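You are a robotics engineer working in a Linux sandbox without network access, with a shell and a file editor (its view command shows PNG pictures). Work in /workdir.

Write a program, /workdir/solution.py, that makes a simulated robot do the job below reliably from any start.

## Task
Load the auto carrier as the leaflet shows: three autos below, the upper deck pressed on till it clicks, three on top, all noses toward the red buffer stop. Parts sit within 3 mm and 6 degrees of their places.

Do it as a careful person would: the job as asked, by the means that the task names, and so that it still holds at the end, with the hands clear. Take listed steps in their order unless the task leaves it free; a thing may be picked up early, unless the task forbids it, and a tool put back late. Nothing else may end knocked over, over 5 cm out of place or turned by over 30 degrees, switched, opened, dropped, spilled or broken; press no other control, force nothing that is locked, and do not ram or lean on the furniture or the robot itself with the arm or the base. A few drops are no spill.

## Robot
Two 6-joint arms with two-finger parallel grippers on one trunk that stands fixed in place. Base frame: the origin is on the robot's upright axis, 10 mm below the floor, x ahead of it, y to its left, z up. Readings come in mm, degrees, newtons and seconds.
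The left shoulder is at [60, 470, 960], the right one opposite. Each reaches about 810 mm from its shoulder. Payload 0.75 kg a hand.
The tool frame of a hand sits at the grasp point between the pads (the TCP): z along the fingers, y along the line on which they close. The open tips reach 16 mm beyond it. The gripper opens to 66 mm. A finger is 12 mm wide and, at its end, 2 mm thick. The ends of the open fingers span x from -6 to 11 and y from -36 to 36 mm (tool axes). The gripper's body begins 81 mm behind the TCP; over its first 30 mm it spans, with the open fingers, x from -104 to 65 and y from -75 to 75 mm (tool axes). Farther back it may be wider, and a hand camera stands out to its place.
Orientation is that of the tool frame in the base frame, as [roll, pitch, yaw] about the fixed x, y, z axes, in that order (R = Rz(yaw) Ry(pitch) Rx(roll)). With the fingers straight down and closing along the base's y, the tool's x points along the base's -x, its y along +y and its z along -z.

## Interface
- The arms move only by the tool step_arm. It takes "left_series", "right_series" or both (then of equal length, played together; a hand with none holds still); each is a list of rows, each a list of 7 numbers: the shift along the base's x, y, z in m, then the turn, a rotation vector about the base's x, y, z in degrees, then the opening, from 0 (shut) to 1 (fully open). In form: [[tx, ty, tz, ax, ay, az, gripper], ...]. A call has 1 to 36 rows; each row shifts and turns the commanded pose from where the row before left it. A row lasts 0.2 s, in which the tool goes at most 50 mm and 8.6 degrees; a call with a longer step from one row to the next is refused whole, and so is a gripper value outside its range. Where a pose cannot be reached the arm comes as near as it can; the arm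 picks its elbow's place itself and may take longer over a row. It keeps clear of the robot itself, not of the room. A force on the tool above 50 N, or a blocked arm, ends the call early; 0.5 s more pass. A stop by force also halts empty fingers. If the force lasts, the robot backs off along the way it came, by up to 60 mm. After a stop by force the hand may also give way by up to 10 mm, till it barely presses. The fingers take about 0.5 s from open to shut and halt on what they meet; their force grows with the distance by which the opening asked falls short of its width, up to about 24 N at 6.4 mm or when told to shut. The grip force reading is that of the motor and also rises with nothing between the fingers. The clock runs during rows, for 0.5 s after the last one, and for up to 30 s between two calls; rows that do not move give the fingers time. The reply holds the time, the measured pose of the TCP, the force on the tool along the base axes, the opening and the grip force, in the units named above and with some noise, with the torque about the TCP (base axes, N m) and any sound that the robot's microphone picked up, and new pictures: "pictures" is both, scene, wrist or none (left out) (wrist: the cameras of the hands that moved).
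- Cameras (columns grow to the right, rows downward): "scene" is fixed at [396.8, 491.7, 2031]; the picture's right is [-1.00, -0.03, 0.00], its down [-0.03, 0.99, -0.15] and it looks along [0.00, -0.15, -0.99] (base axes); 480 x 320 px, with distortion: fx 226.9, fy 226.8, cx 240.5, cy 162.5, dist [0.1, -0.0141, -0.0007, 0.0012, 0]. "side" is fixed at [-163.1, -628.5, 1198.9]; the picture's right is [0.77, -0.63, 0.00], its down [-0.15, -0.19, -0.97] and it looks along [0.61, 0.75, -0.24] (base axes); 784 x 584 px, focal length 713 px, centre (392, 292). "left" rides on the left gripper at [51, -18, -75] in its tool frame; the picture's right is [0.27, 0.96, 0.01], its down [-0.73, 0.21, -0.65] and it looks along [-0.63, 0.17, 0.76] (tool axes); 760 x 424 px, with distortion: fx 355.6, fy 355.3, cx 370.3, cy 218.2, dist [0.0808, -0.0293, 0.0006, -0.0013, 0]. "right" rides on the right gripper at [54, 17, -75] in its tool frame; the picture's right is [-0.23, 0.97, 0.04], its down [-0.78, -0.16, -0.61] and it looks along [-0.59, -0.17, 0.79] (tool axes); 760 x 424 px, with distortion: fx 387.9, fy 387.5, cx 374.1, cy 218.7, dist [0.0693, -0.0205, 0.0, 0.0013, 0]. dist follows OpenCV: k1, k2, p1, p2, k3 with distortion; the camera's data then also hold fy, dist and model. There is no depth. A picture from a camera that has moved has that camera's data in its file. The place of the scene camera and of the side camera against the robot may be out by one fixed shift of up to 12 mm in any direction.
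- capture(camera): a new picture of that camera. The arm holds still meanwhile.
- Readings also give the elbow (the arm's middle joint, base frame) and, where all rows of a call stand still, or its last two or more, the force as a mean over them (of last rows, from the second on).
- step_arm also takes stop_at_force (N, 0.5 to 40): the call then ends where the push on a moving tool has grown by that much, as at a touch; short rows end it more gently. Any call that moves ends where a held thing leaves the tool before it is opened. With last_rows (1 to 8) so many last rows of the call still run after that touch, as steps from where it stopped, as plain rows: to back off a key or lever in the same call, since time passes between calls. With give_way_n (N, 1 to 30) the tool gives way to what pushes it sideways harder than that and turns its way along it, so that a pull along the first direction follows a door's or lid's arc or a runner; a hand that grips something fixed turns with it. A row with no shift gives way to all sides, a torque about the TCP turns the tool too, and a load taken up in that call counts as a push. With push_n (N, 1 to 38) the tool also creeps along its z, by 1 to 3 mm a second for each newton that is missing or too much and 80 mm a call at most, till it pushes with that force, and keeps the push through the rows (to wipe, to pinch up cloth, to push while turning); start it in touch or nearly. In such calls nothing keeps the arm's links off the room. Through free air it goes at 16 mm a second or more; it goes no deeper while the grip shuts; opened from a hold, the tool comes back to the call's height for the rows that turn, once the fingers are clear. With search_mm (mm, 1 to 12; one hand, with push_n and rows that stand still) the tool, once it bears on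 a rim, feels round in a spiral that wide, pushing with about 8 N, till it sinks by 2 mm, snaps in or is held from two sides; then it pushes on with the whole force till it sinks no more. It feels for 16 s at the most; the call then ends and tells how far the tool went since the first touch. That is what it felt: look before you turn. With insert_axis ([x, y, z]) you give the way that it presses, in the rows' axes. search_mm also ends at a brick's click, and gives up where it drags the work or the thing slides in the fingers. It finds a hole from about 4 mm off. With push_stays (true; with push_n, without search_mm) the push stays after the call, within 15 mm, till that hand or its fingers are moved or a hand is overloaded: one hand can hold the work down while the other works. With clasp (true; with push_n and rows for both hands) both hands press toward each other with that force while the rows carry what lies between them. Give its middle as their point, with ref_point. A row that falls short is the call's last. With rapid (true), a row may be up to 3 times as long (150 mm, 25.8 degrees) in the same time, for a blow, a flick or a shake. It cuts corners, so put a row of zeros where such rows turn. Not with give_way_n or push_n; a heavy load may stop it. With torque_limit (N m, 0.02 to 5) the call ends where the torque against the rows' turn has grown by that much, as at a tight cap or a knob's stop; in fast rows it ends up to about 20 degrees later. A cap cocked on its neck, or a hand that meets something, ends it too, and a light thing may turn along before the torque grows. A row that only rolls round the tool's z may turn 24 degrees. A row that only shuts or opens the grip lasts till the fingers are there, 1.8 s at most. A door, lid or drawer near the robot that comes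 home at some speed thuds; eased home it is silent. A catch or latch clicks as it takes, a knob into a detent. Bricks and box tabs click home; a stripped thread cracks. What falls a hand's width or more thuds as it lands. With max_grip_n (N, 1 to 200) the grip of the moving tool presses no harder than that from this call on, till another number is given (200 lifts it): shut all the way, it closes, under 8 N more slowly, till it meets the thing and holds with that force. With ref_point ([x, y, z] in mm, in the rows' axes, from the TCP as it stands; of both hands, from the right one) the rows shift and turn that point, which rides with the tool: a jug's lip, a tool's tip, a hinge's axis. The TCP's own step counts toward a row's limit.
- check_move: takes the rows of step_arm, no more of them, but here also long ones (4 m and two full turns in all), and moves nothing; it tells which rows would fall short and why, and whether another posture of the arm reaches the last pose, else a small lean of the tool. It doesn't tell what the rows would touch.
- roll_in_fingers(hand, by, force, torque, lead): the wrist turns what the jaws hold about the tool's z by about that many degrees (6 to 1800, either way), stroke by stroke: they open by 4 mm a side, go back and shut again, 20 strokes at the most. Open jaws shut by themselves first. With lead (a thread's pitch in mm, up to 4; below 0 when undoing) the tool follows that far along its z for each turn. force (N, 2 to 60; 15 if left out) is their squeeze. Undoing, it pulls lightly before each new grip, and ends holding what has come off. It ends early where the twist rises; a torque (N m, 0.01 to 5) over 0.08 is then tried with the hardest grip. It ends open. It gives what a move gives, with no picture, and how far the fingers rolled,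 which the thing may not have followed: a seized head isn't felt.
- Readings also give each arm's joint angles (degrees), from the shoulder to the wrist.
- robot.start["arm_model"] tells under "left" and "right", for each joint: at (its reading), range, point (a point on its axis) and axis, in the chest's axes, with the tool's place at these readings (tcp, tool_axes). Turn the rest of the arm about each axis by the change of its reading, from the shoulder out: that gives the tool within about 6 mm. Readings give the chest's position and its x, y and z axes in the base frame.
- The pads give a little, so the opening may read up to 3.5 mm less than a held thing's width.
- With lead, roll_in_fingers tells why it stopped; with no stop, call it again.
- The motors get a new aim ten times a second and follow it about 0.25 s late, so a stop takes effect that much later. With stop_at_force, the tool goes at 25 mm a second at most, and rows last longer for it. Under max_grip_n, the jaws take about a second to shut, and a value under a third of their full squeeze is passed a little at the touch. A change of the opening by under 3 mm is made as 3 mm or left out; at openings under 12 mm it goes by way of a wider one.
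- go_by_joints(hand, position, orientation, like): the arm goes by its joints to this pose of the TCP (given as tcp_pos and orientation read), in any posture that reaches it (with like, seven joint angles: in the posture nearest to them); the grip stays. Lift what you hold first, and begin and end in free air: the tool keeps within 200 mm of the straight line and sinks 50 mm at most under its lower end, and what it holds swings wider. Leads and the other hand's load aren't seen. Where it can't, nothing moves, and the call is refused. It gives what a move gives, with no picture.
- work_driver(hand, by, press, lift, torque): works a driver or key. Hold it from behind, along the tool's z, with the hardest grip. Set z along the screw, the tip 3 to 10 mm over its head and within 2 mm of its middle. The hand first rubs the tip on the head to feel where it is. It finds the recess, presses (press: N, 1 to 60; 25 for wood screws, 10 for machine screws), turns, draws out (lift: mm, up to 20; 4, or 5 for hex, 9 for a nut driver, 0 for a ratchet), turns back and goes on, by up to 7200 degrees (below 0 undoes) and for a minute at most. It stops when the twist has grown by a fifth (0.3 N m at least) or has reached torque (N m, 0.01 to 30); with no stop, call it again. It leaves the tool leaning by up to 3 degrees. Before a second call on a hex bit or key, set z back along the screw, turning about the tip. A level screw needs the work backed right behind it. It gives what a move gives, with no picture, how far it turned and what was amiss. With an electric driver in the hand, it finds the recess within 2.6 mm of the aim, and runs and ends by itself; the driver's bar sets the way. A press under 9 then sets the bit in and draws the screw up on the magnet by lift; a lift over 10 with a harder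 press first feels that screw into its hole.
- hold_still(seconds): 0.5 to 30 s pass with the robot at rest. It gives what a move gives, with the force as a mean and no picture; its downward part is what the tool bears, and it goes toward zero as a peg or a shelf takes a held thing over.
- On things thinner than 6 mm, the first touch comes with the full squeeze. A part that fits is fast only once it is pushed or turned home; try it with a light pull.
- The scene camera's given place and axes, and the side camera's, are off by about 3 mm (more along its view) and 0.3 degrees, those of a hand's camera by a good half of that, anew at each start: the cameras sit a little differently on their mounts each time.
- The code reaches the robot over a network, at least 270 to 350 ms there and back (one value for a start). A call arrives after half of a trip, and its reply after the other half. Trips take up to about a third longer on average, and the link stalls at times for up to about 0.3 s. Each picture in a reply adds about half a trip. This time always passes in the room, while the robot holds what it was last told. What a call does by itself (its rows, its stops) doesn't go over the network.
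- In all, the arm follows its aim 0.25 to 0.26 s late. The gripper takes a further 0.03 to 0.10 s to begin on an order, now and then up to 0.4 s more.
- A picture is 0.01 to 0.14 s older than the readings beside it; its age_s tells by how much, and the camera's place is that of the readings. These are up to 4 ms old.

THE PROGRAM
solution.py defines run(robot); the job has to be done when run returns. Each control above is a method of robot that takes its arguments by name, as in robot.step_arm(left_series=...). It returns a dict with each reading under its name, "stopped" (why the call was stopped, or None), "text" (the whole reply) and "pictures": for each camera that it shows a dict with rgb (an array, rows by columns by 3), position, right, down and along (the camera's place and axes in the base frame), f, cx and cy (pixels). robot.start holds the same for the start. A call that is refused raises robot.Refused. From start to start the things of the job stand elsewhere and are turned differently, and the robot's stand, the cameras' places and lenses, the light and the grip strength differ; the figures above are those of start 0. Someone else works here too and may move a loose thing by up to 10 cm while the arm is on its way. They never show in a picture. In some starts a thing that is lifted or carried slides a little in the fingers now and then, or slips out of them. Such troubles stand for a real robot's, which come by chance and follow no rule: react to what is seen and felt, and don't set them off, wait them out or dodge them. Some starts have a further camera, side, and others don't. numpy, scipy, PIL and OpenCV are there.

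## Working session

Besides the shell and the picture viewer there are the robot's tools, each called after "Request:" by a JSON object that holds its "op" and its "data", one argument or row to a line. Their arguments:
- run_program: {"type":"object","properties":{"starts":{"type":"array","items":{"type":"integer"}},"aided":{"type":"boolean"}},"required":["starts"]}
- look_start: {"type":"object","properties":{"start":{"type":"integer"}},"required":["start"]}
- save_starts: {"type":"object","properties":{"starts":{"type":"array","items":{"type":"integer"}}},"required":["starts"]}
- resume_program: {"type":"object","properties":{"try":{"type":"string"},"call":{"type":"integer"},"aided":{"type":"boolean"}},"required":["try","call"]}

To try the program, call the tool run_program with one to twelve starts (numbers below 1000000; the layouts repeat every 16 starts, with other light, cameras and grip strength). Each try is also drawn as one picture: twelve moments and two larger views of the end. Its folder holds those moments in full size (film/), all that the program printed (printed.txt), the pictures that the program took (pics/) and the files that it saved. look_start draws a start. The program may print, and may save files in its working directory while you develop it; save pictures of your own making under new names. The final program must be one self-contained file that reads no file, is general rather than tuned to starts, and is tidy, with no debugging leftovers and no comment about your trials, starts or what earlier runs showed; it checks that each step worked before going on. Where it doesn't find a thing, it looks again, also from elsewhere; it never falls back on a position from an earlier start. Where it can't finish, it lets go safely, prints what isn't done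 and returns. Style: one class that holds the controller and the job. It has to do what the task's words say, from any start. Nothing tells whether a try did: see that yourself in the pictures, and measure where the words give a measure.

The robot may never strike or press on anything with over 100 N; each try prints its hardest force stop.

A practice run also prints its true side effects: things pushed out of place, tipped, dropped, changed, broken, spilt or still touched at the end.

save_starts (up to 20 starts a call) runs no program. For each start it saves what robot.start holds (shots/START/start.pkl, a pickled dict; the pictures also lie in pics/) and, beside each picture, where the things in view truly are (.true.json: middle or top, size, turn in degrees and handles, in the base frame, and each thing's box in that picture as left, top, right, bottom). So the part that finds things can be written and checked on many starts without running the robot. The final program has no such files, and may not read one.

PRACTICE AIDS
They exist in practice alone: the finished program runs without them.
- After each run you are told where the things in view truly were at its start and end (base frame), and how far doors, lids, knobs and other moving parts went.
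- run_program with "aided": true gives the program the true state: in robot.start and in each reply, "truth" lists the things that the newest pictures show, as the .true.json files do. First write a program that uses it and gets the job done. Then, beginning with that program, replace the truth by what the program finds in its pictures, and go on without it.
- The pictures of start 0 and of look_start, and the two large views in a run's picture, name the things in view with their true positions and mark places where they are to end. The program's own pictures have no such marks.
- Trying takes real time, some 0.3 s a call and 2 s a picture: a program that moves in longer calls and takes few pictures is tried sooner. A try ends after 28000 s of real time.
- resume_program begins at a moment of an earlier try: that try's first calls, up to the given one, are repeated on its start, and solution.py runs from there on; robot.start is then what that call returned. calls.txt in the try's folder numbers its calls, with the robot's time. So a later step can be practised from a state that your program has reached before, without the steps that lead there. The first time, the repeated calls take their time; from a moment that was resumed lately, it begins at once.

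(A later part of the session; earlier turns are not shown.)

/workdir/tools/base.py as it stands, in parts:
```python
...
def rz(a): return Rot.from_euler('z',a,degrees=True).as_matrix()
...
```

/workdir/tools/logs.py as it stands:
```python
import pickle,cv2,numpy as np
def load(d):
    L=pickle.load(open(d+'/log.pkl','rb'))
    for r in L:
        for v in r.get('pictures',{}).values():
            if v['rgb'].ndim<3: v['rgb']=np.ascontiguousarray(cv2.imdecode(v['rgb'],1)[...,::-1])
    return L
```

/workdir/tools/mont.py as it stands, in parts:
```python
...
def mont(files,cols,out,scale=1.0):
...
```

View /workdir/view/b.png

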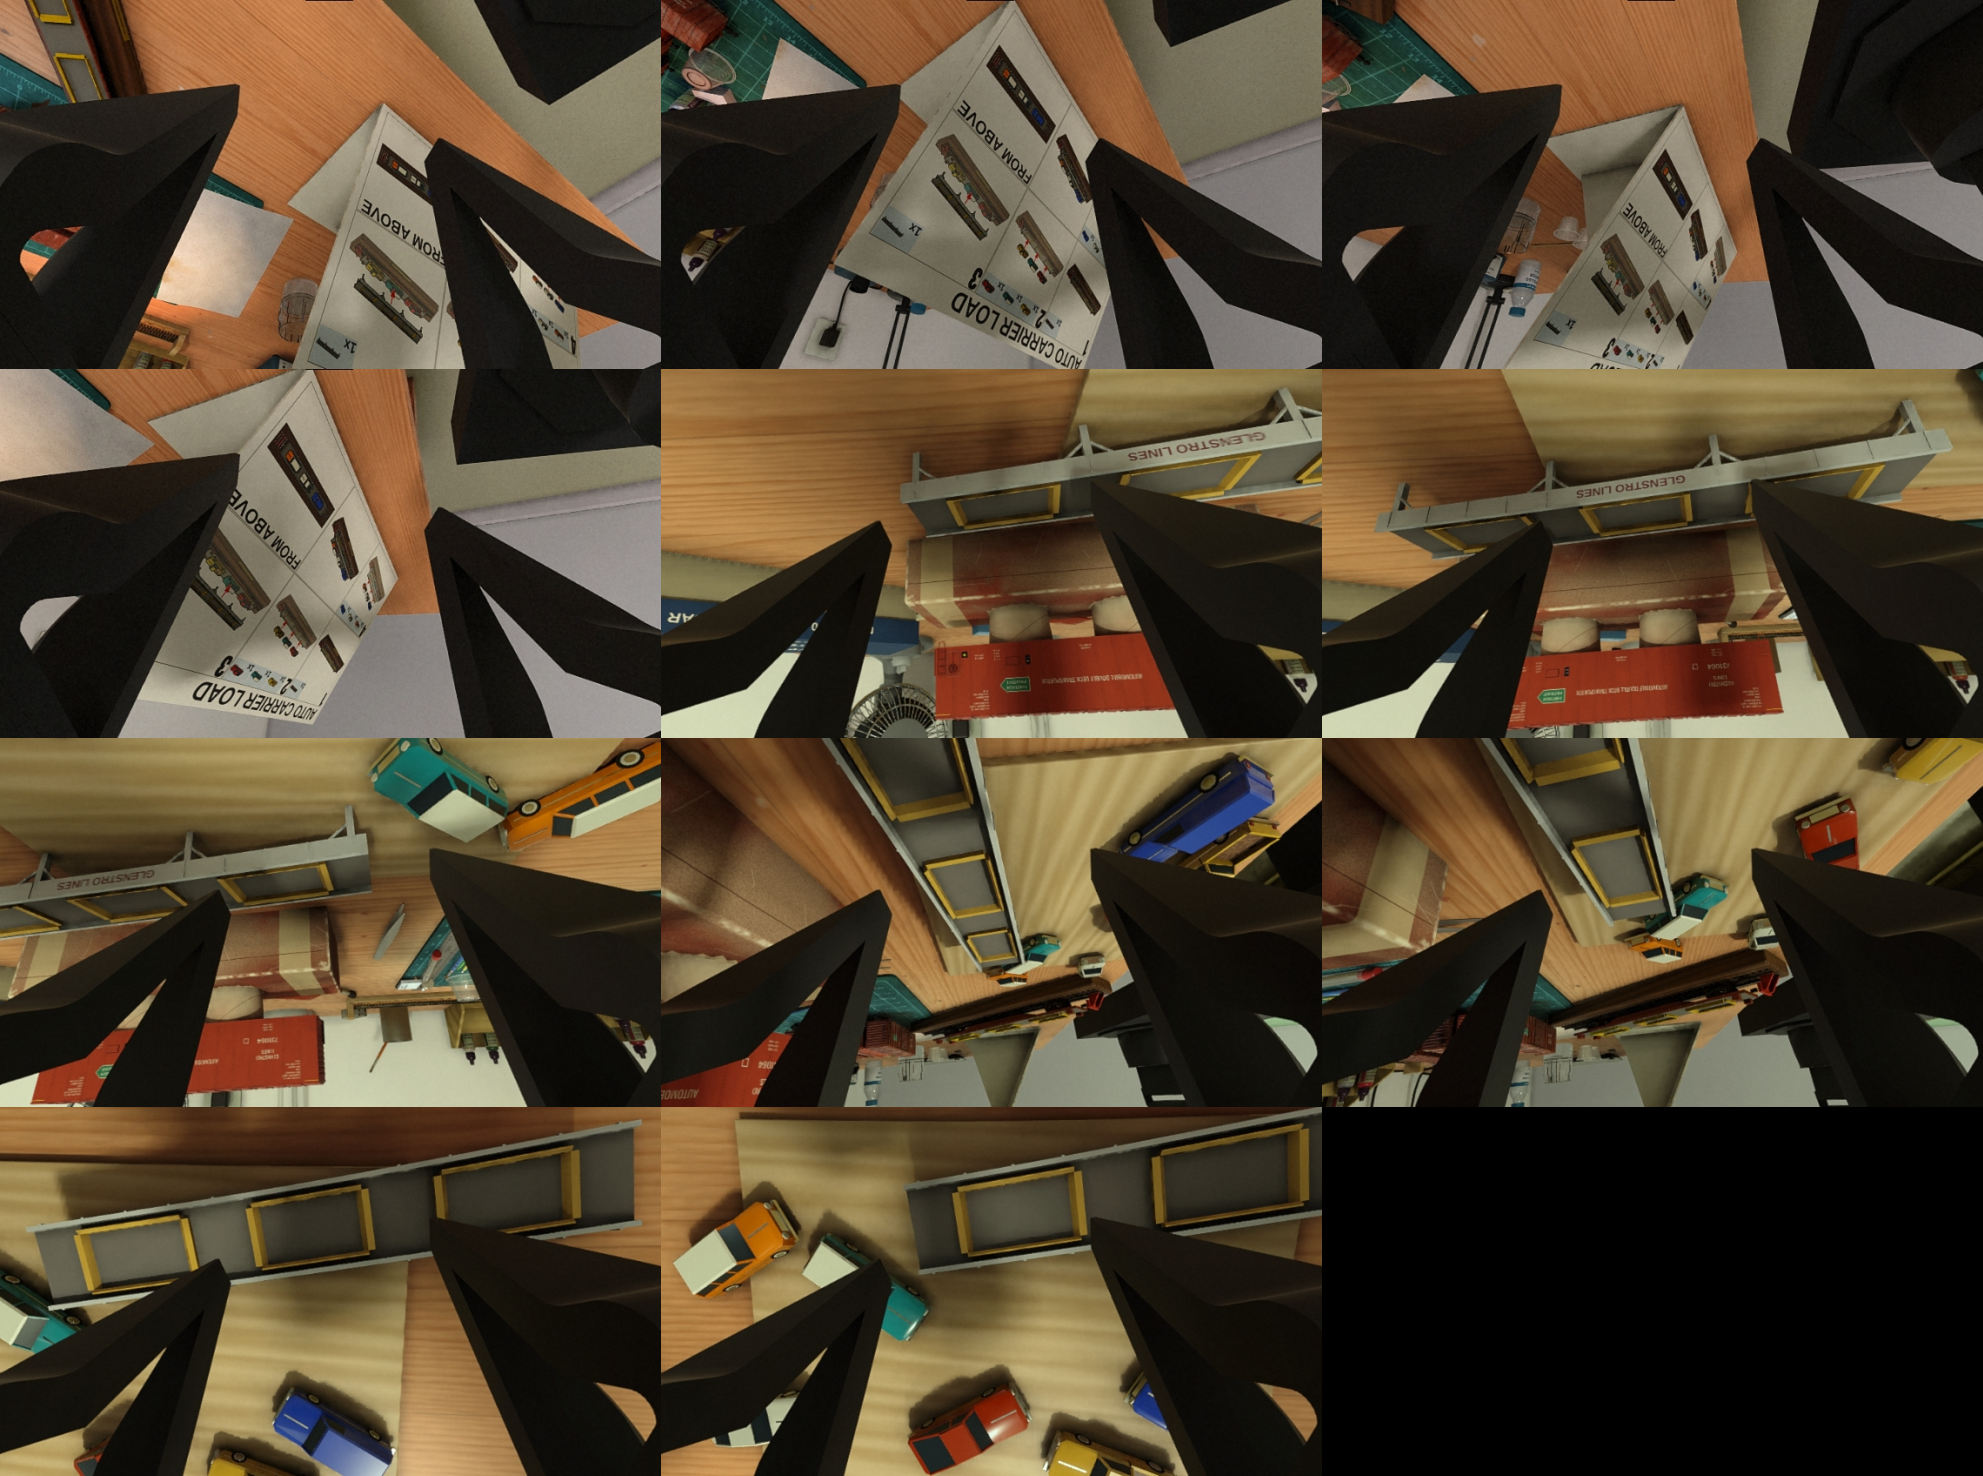

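View /workdir/view/c.png

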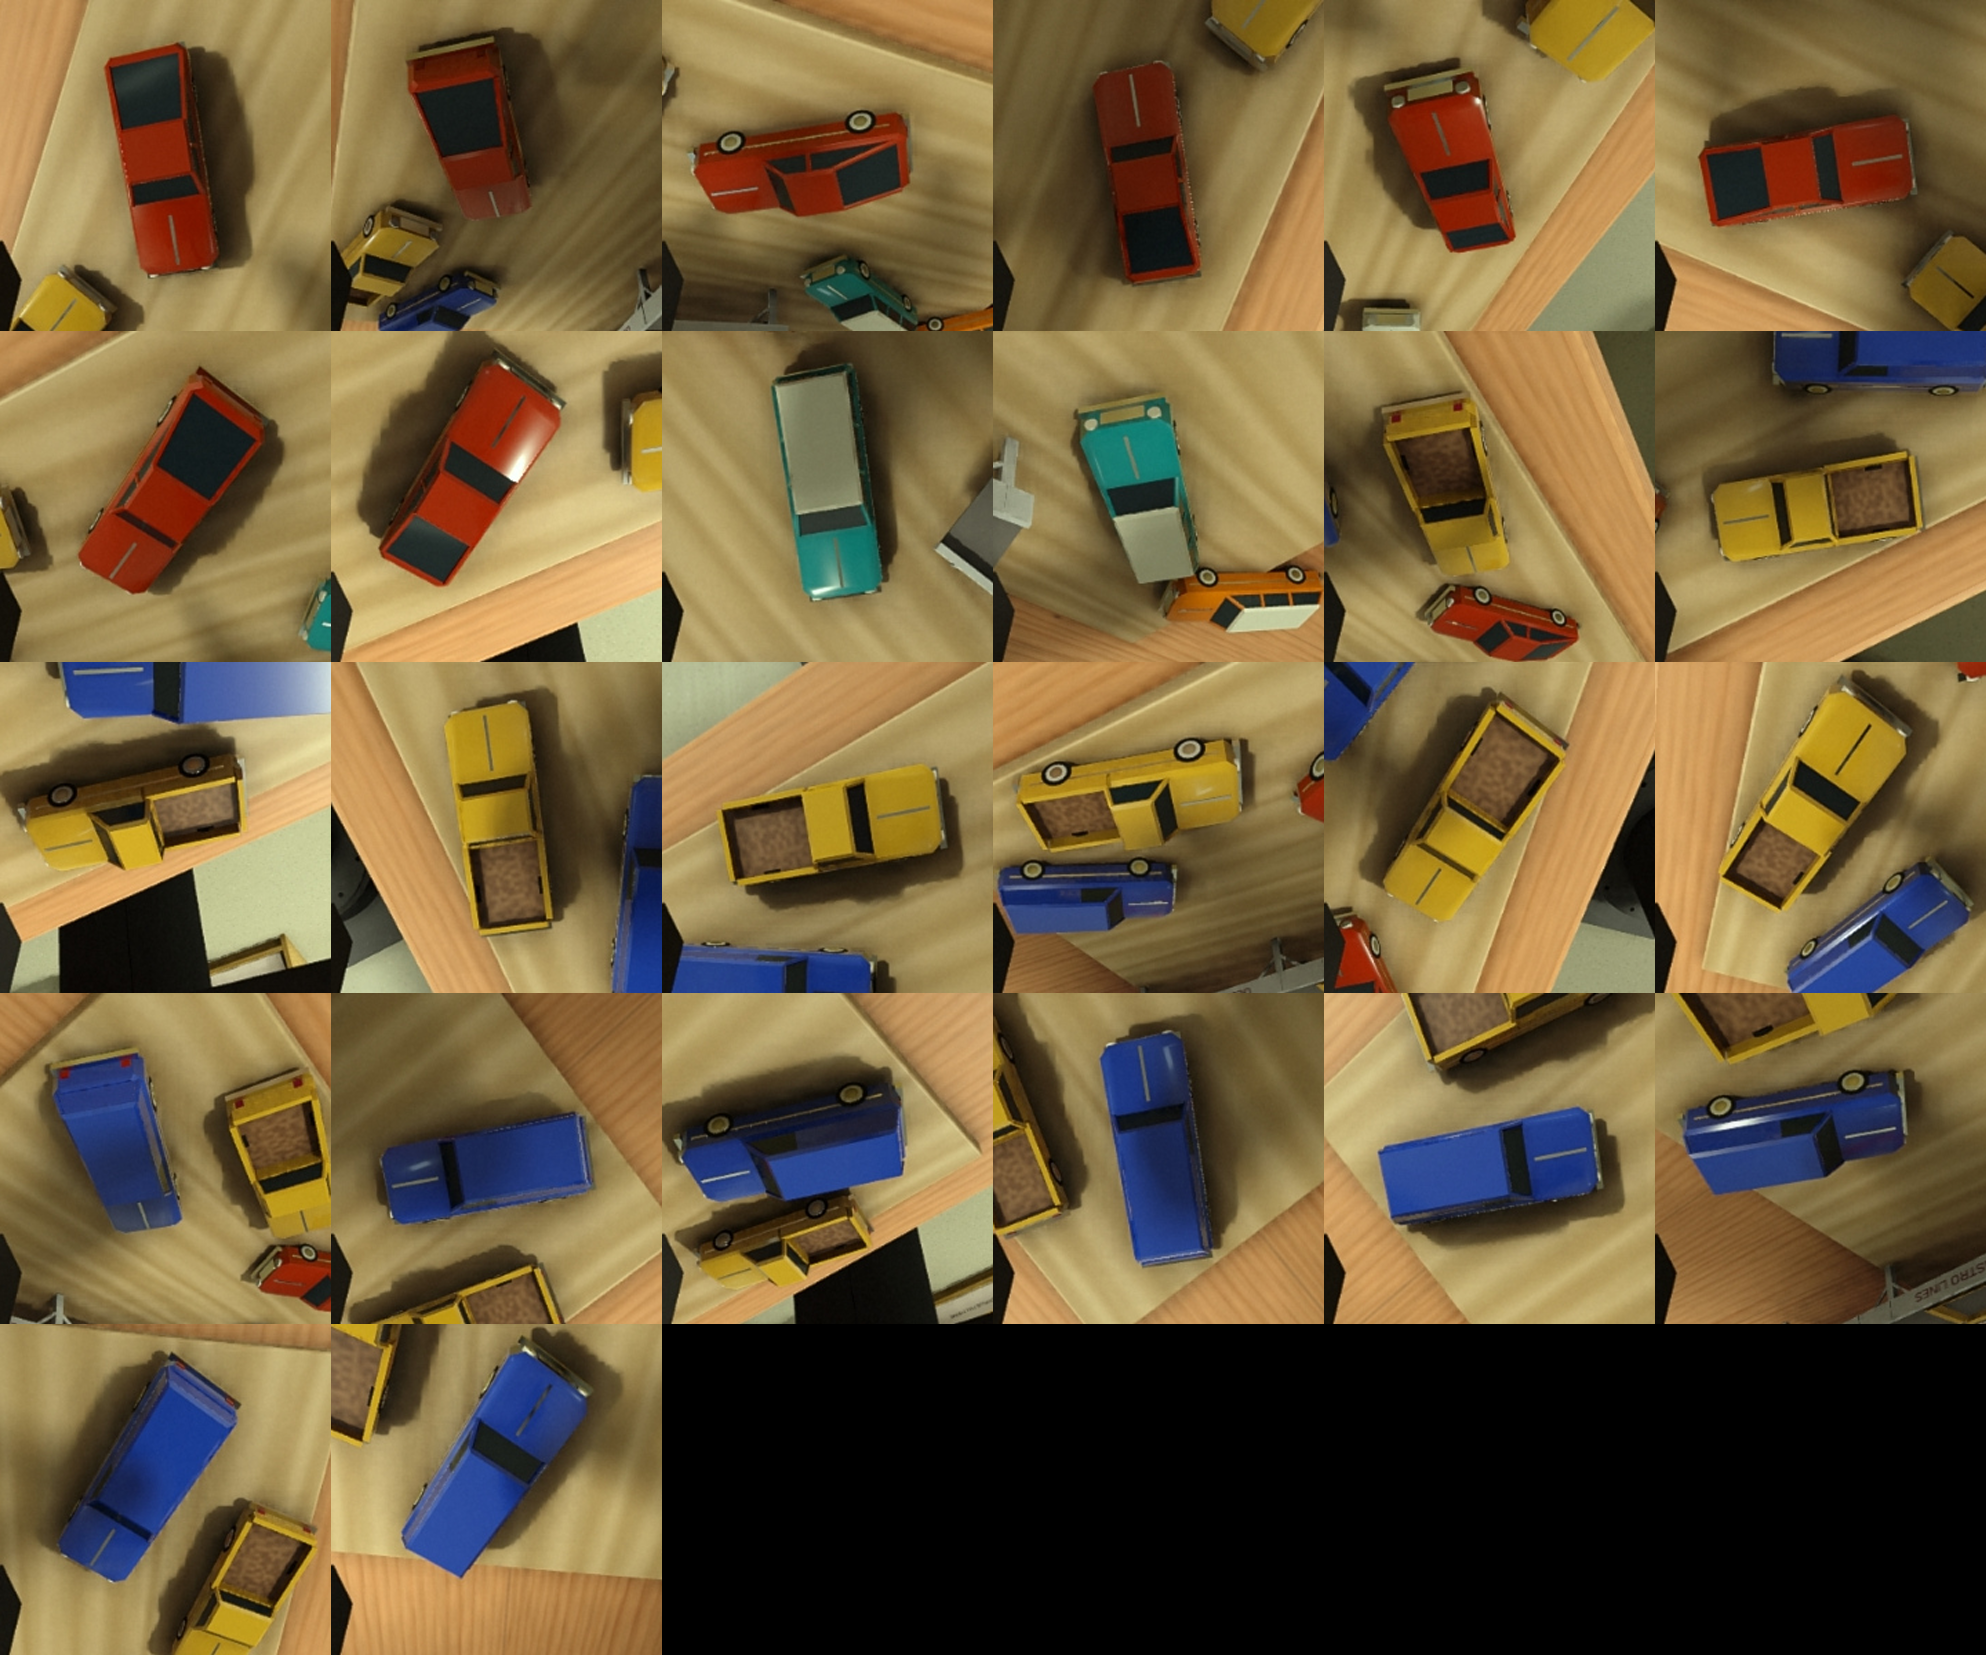

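View /workdir/view/a.png

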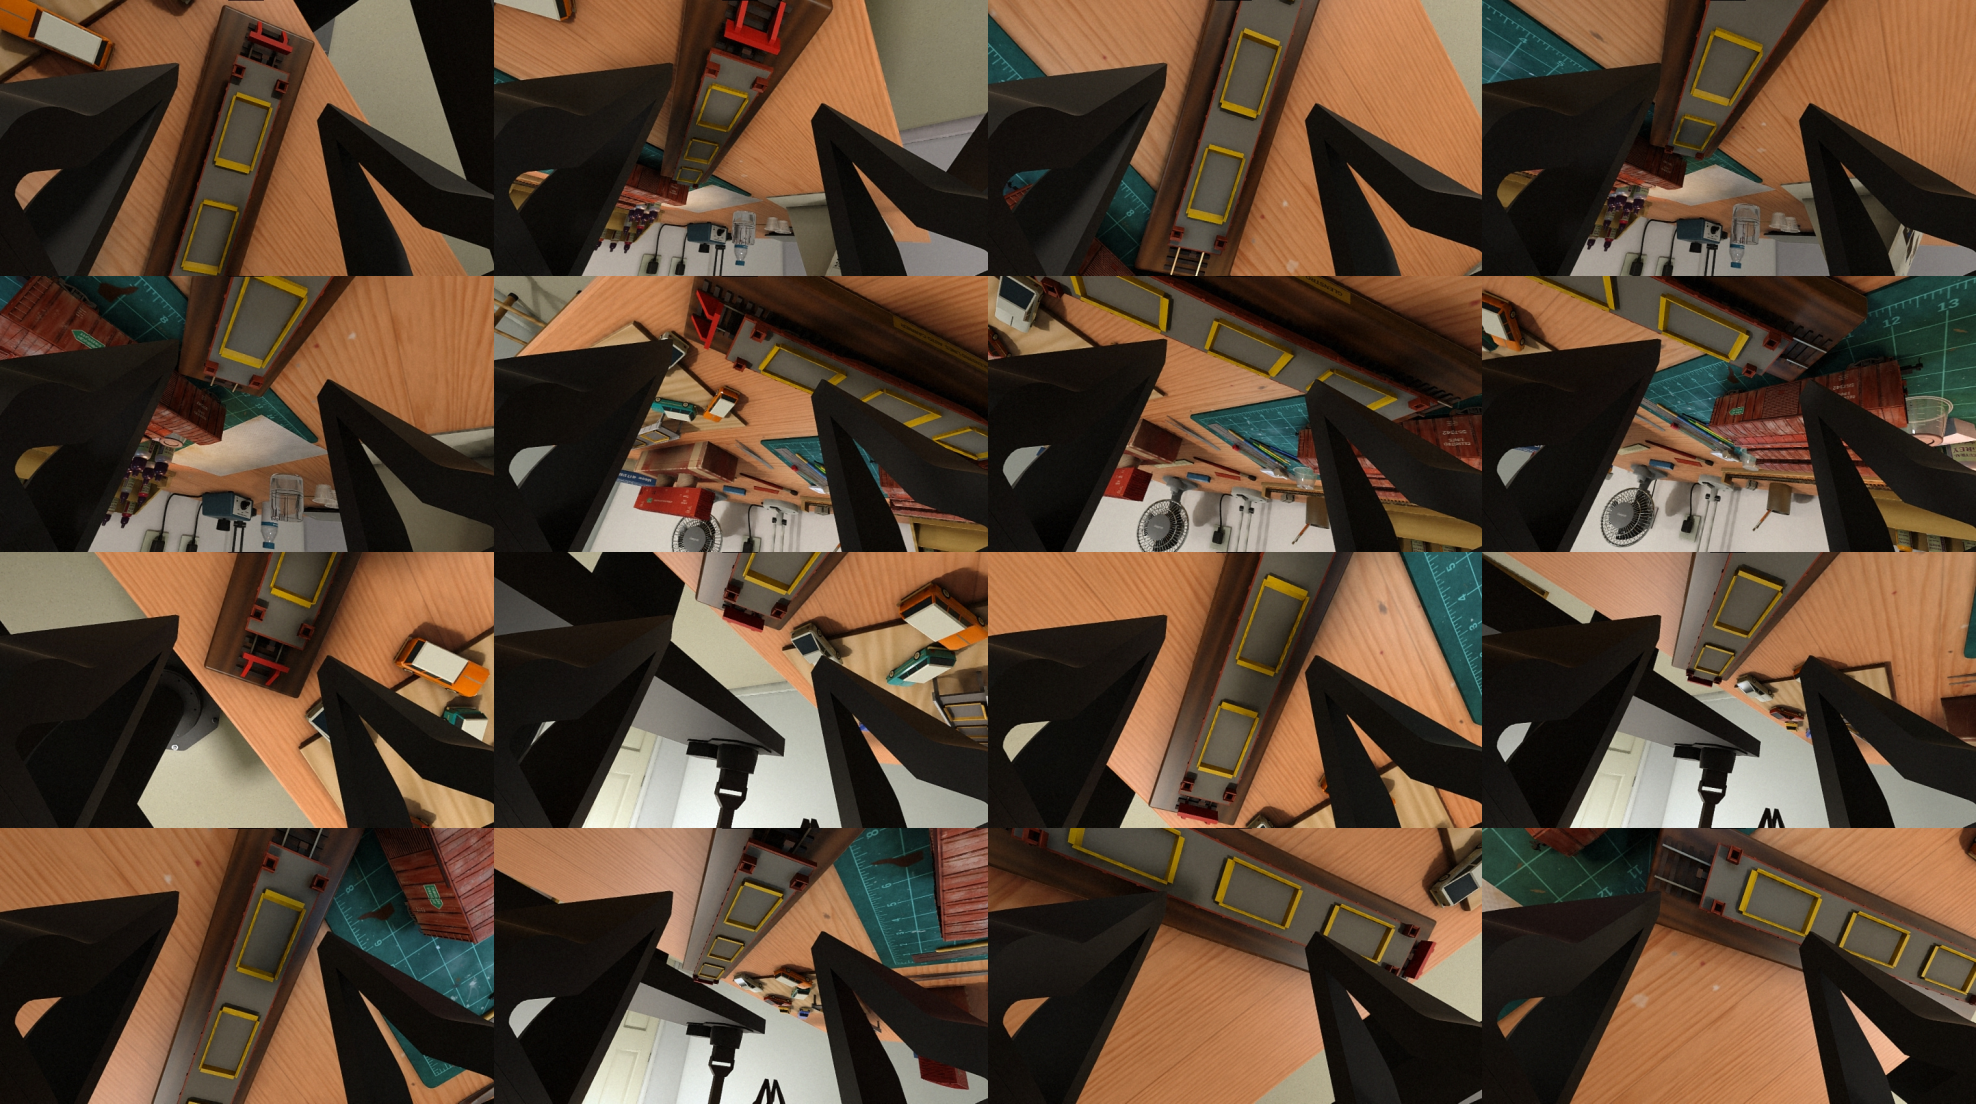

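```bash
cd /workdir; cat > tools/ortho.py <<'E'
import numpy as np,cv2
def proj(c,P):
    X=(P-c['position'])@np.c_[c['right'],c['down'],c['along']]
    x=X[...,0]/X[...,2];y=X[...,1]/X[...,2];r=x*x+y*y
    k1,k2,p1,p2,k3=c.get('dist',[0]*5);g=1+k1*r+k2*r*r+k3*r**3
    return np.stack([c['f']*(x*g+2*p1*x*y+p2*(r+2*x*x))+c['cx'],c.get('fy',c['f'])*(y*g+p1*(r+2*y*y)+2*p2*x*y)+c['cy']],-1).astype(np.float32)
def grid(im,xr,yr,k,st):
    for x in range(int(np.ceil(xr[0]/st))*st,int(xr[1]),st):
        u=int((x-xr[0])*k); cv2.putText(im,str(x),(u-8,12),0,.4,(255,255,255))
        for y in range(int(np.ceil(yr[0]/st))*st,int(yr[1]),st):
            v=int((yr[1]-y)*k); cv2.circle(im,(u,v),1,(0,255,0),-1); cv2.putText(im,str(y),(0,v+4),0,.4,(255,255,255))
    return im
def ortho(c,O,U,V,xr,yr,k,st=10,gain=1):
    X,Y=np.meshgrid(np.arange(xr[0],xr[1],1/k),np.arange(yr[1],yr[0],-1/k))
    m=proj(c,O+X[...,None]*U+Y[...,None]*V)
    im=cv2.remap(np.ascontiguousarray(c['rgb'][...,::-1]),m,None,cv2.INTER_CUBIC)
    return grid(cv2.convertScaleAbs(im,alpha=gain),xr,yr,k,st)
E
cat > /tmp/t.py <<'E'
import sys; sys.path.insert(0,'tools')
from logs import *; from mont import mont; from ortho import *; from base import *
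L=load('runs/006_start0')
g=lambda t:[list(r['pictures'].values())[0] for r in L if r['tag']==t and r['pictures']]
s=322/300
R=rz(-134)*s
C=g('auto carrier');D=g('upper deck')
ims=[ortho(C[i],np.array([455,221,845.]),R[:,0],R[:,1],(-160,160),(-40,40),6,gain=1.6) for i in (0,2)]
R=rz(-71)*s
ims+=[ortho(D[i],np.array([544,-156,840.]),R[:,0],R[:,1],(-160,160),(-40,40),6,gain=1.6) for i in (5,)]
mont(ims,1,'view/a.png')
z=lambda c,x,y,w,h,k:cv2.convertScaleAbs(cv2.resize(c['rgb'][y:y+h,x:x+w,::-1],None,fx=k,fy=k,interpolation=cv2.INTER_LANCZOS4),alpha=1.7)[::-1,::-1]
mont([z(C[1],280,0,200,150,5),z(C[7],260,10,200,150,5),z(D[2],240,60,200,150,5),z(D[4],160,0,200,150,5)],2,'view/b.png')
E
python3 /tmp/t.py
```

```text
(no output)
```

View /workdir/view/a.png

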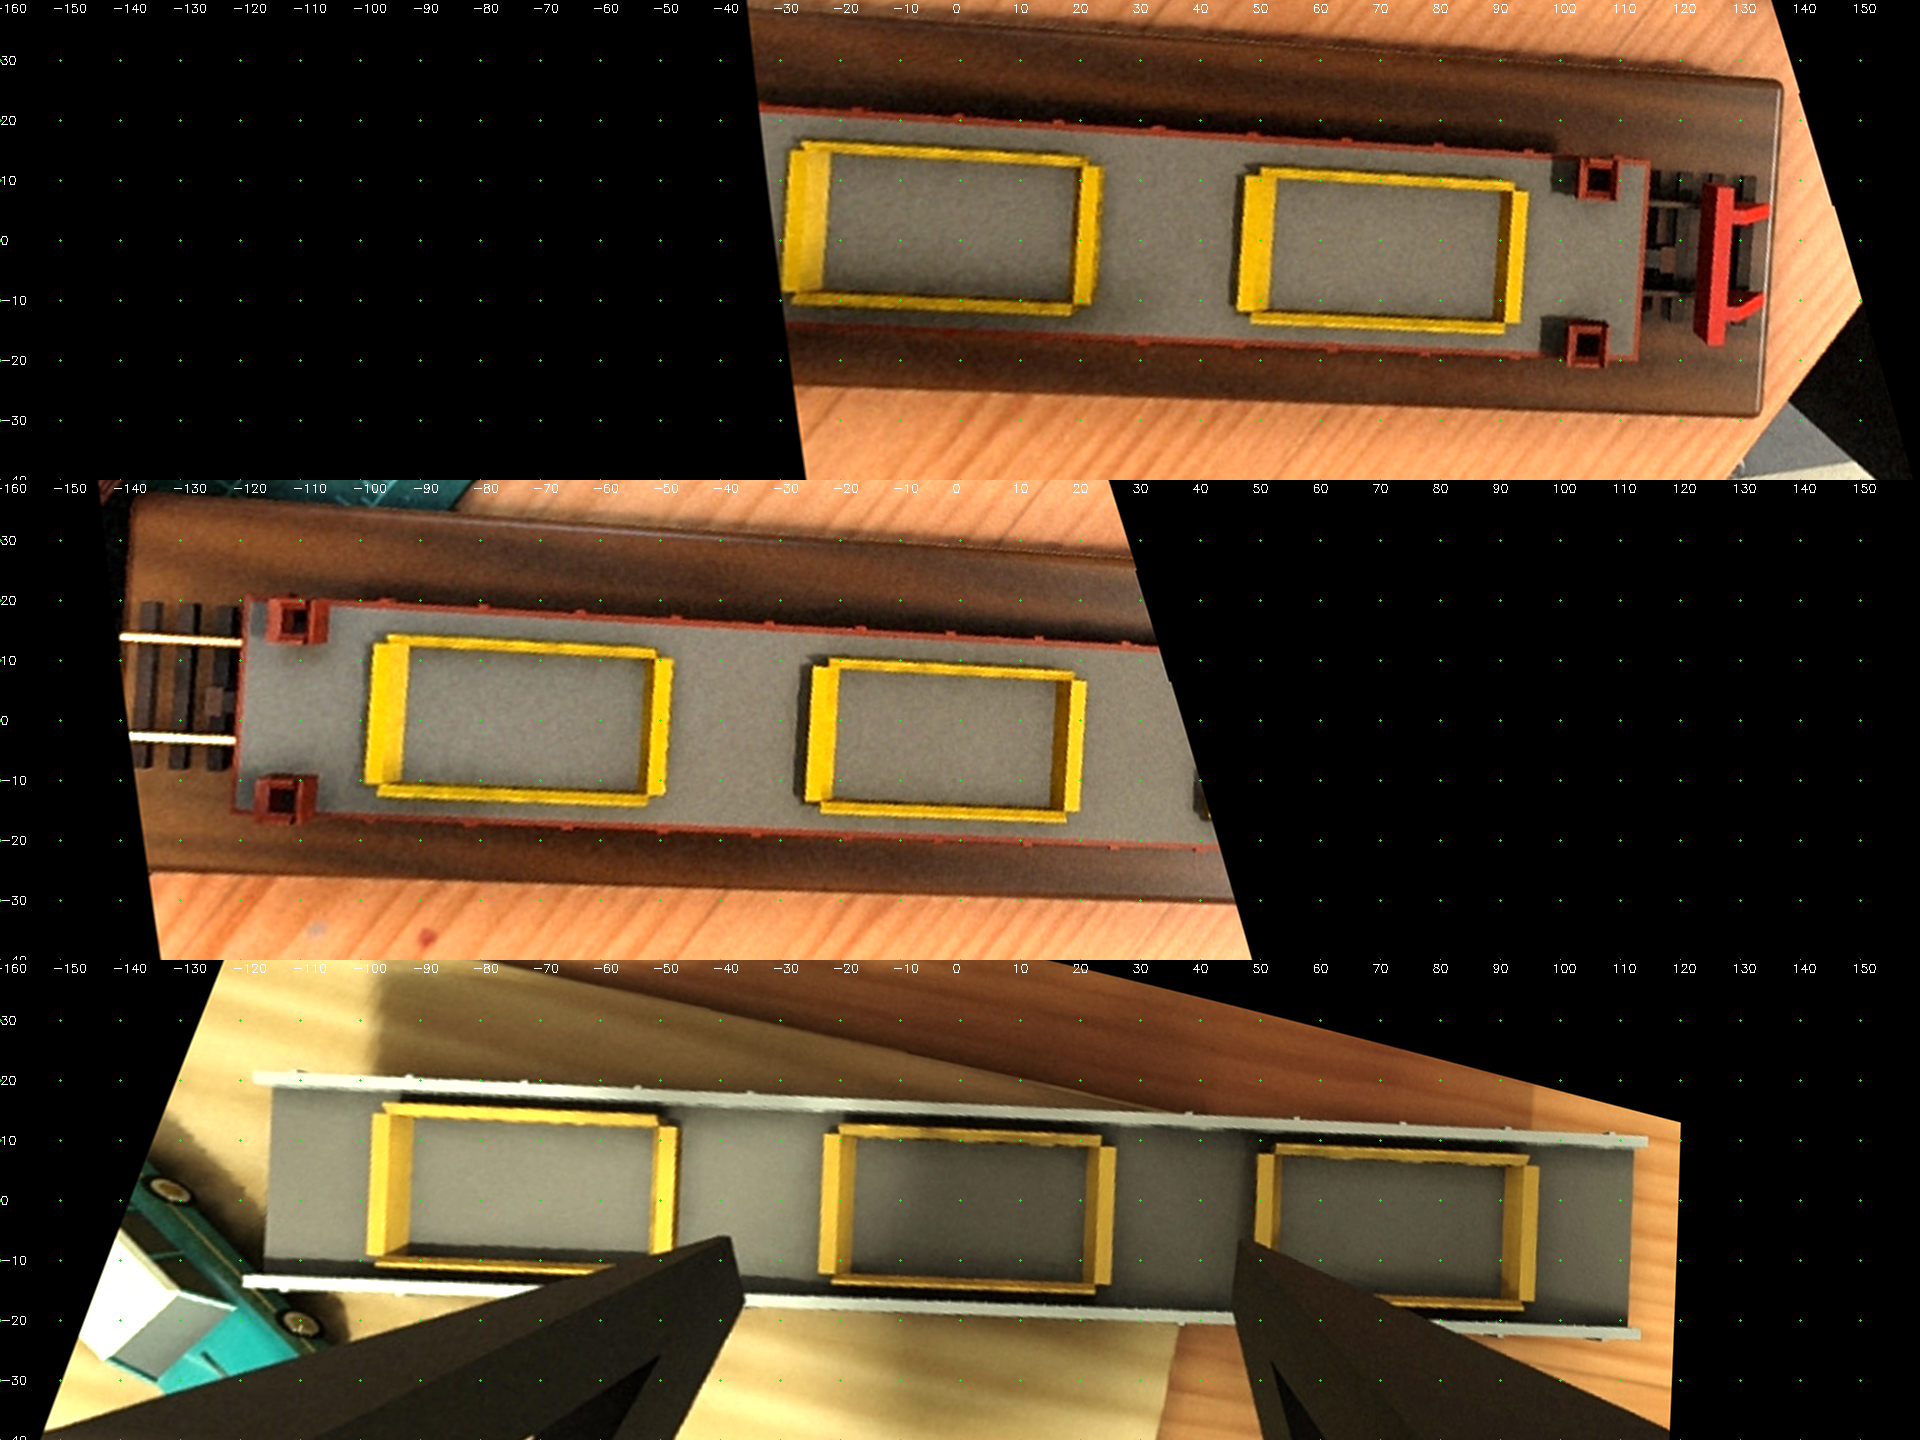

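View /workdir/view/b.png

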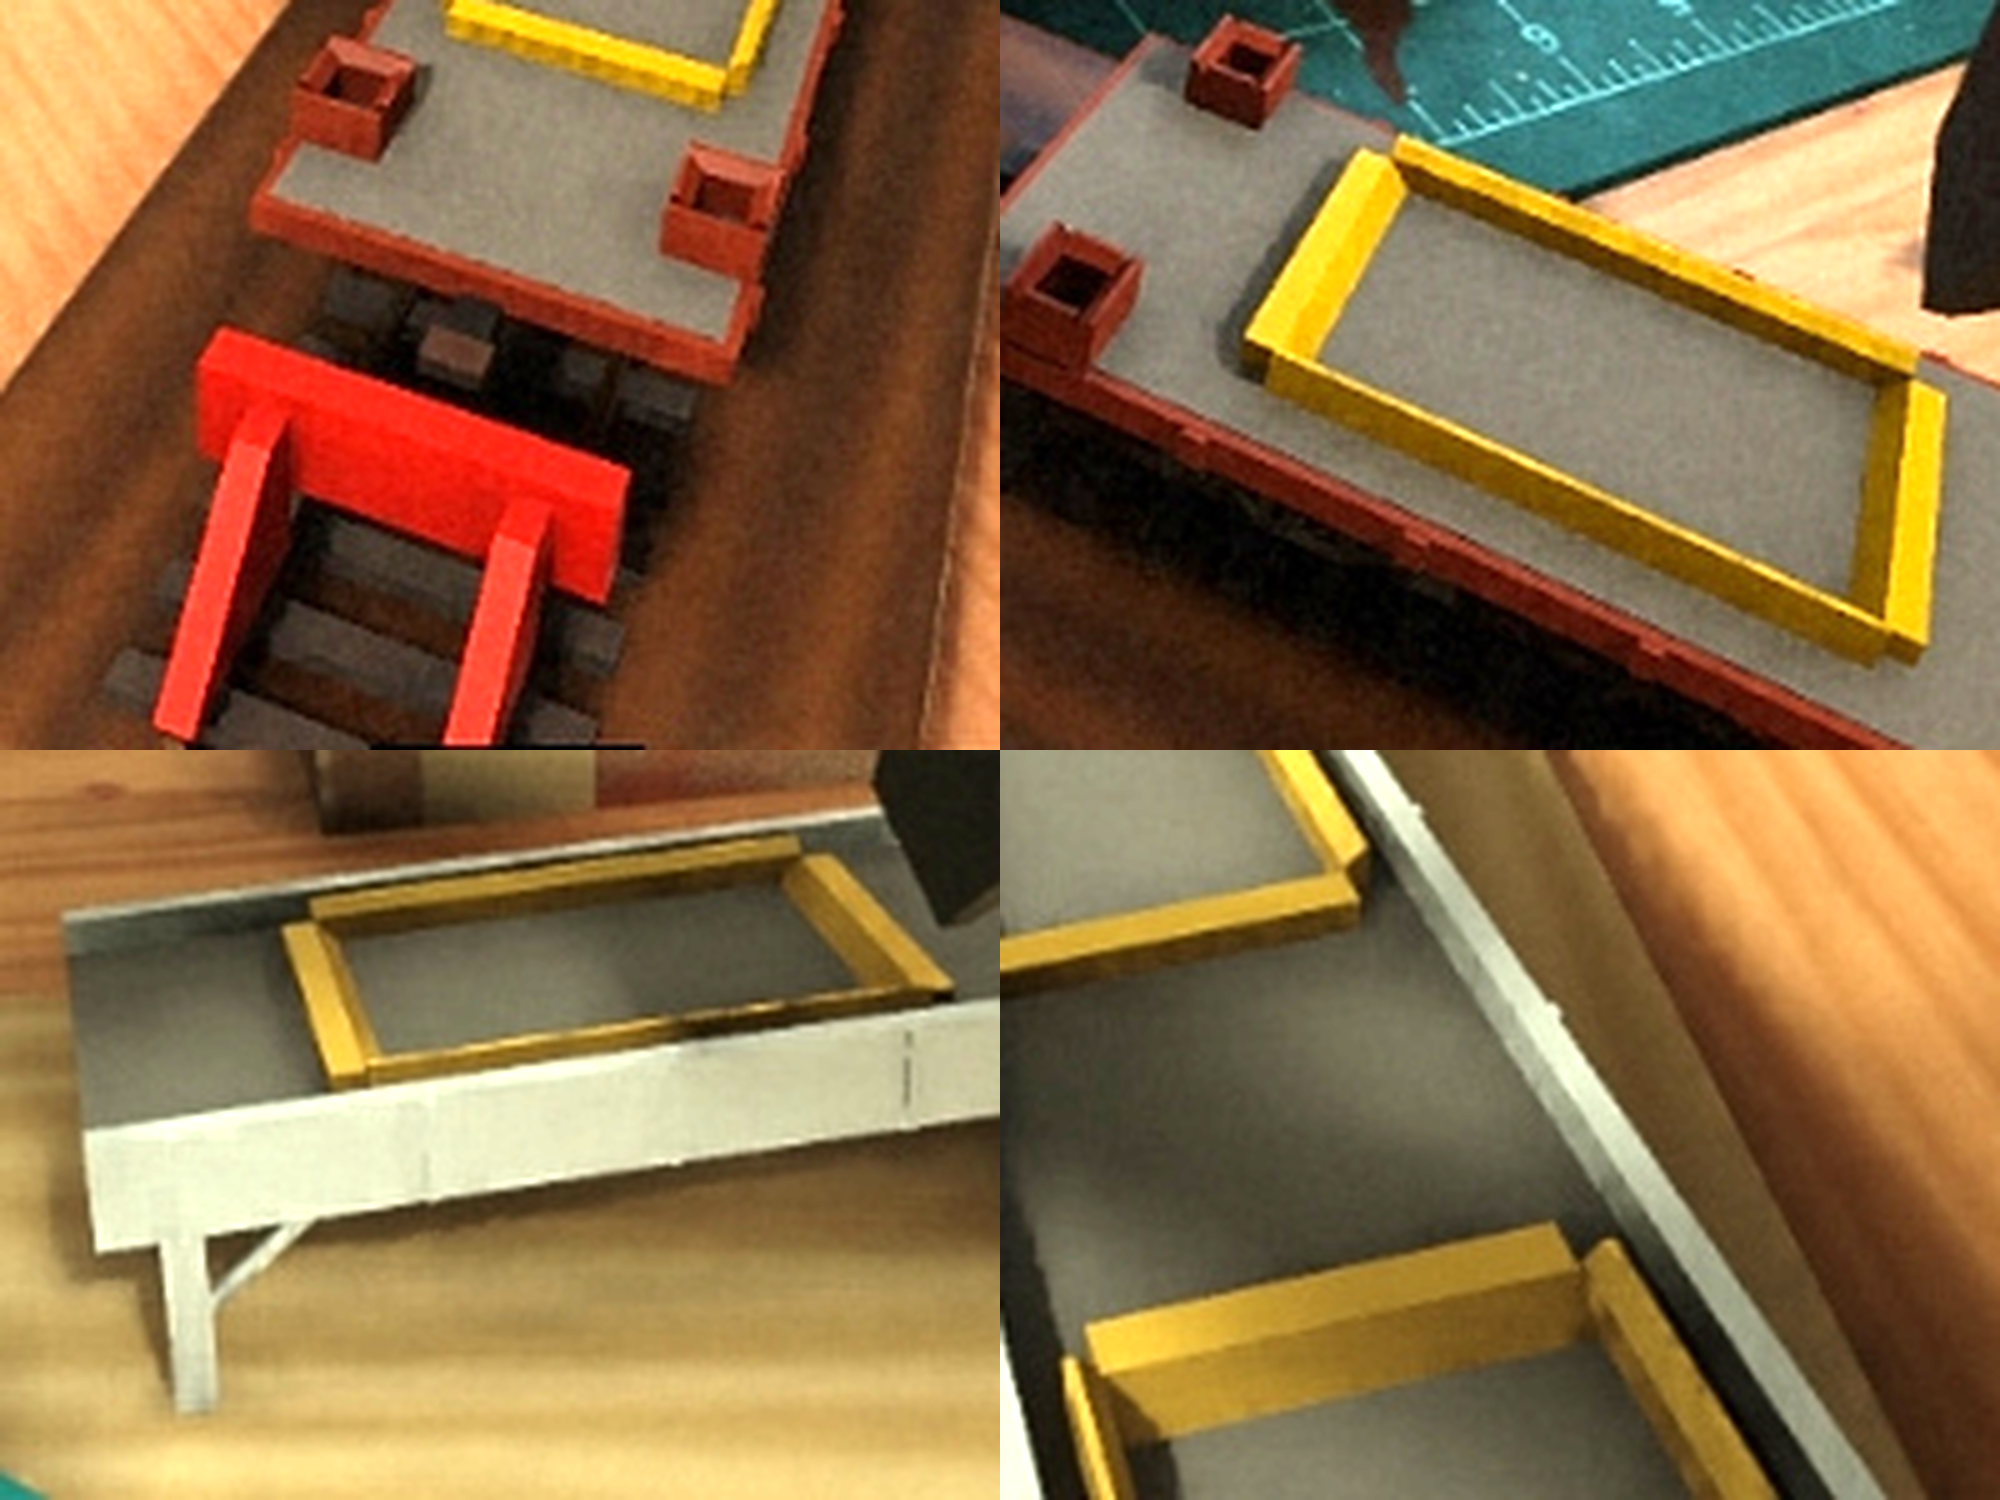

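```bash
cd /workdir; cat > /tmp/t.py <<'E'
import sys; sys.path.insert(0,'tools')
from logs import *; from mont import mont; from ortho import *; from base import *
L=load('runs/006_start0')
g=lambda t:[list(r['pictures'].values())[0] for r in L if r['tag']==t and r['pictures']]
s=322/300
T={t['name']:t for t in L[0]['truth']}
ims=[]
for n,i in (('red model coupe',5),('teal model wagon',0),('yellow model pickup',4),('blue model van',4)):
    R=rz(T[n]['yaw']-2.5)*s
    ims.append(ortho(g(n)[i],np.array(T[n]['centre'])+[0,0,3],R[:,0],R[:,1],(-35,35),(-16,16),13,5,gain=1.5))
for n,m,i in (('red model coupe',0,2),('orange model wagon','teal model wagon',1),('yellow model pickup',0,5),('blue model van',0,5)):
    R=rz(T[n]['yaw']-2.5)*s;c=g(m or n)[i];C=np.array(T[n]['centre'])
    sg=np.sign((c['position']-C)@R[:,1])
    ims.append(ortho(c,C-[0,0,9]+sg*9*R[:,1],R[:,0],R[:,2],(-35,35),(-8,24),13,5,gain=1.5))
mont(ims,2,'view/a.png')
E
python3 /tmp/t.py
```

```text
(no output)
```

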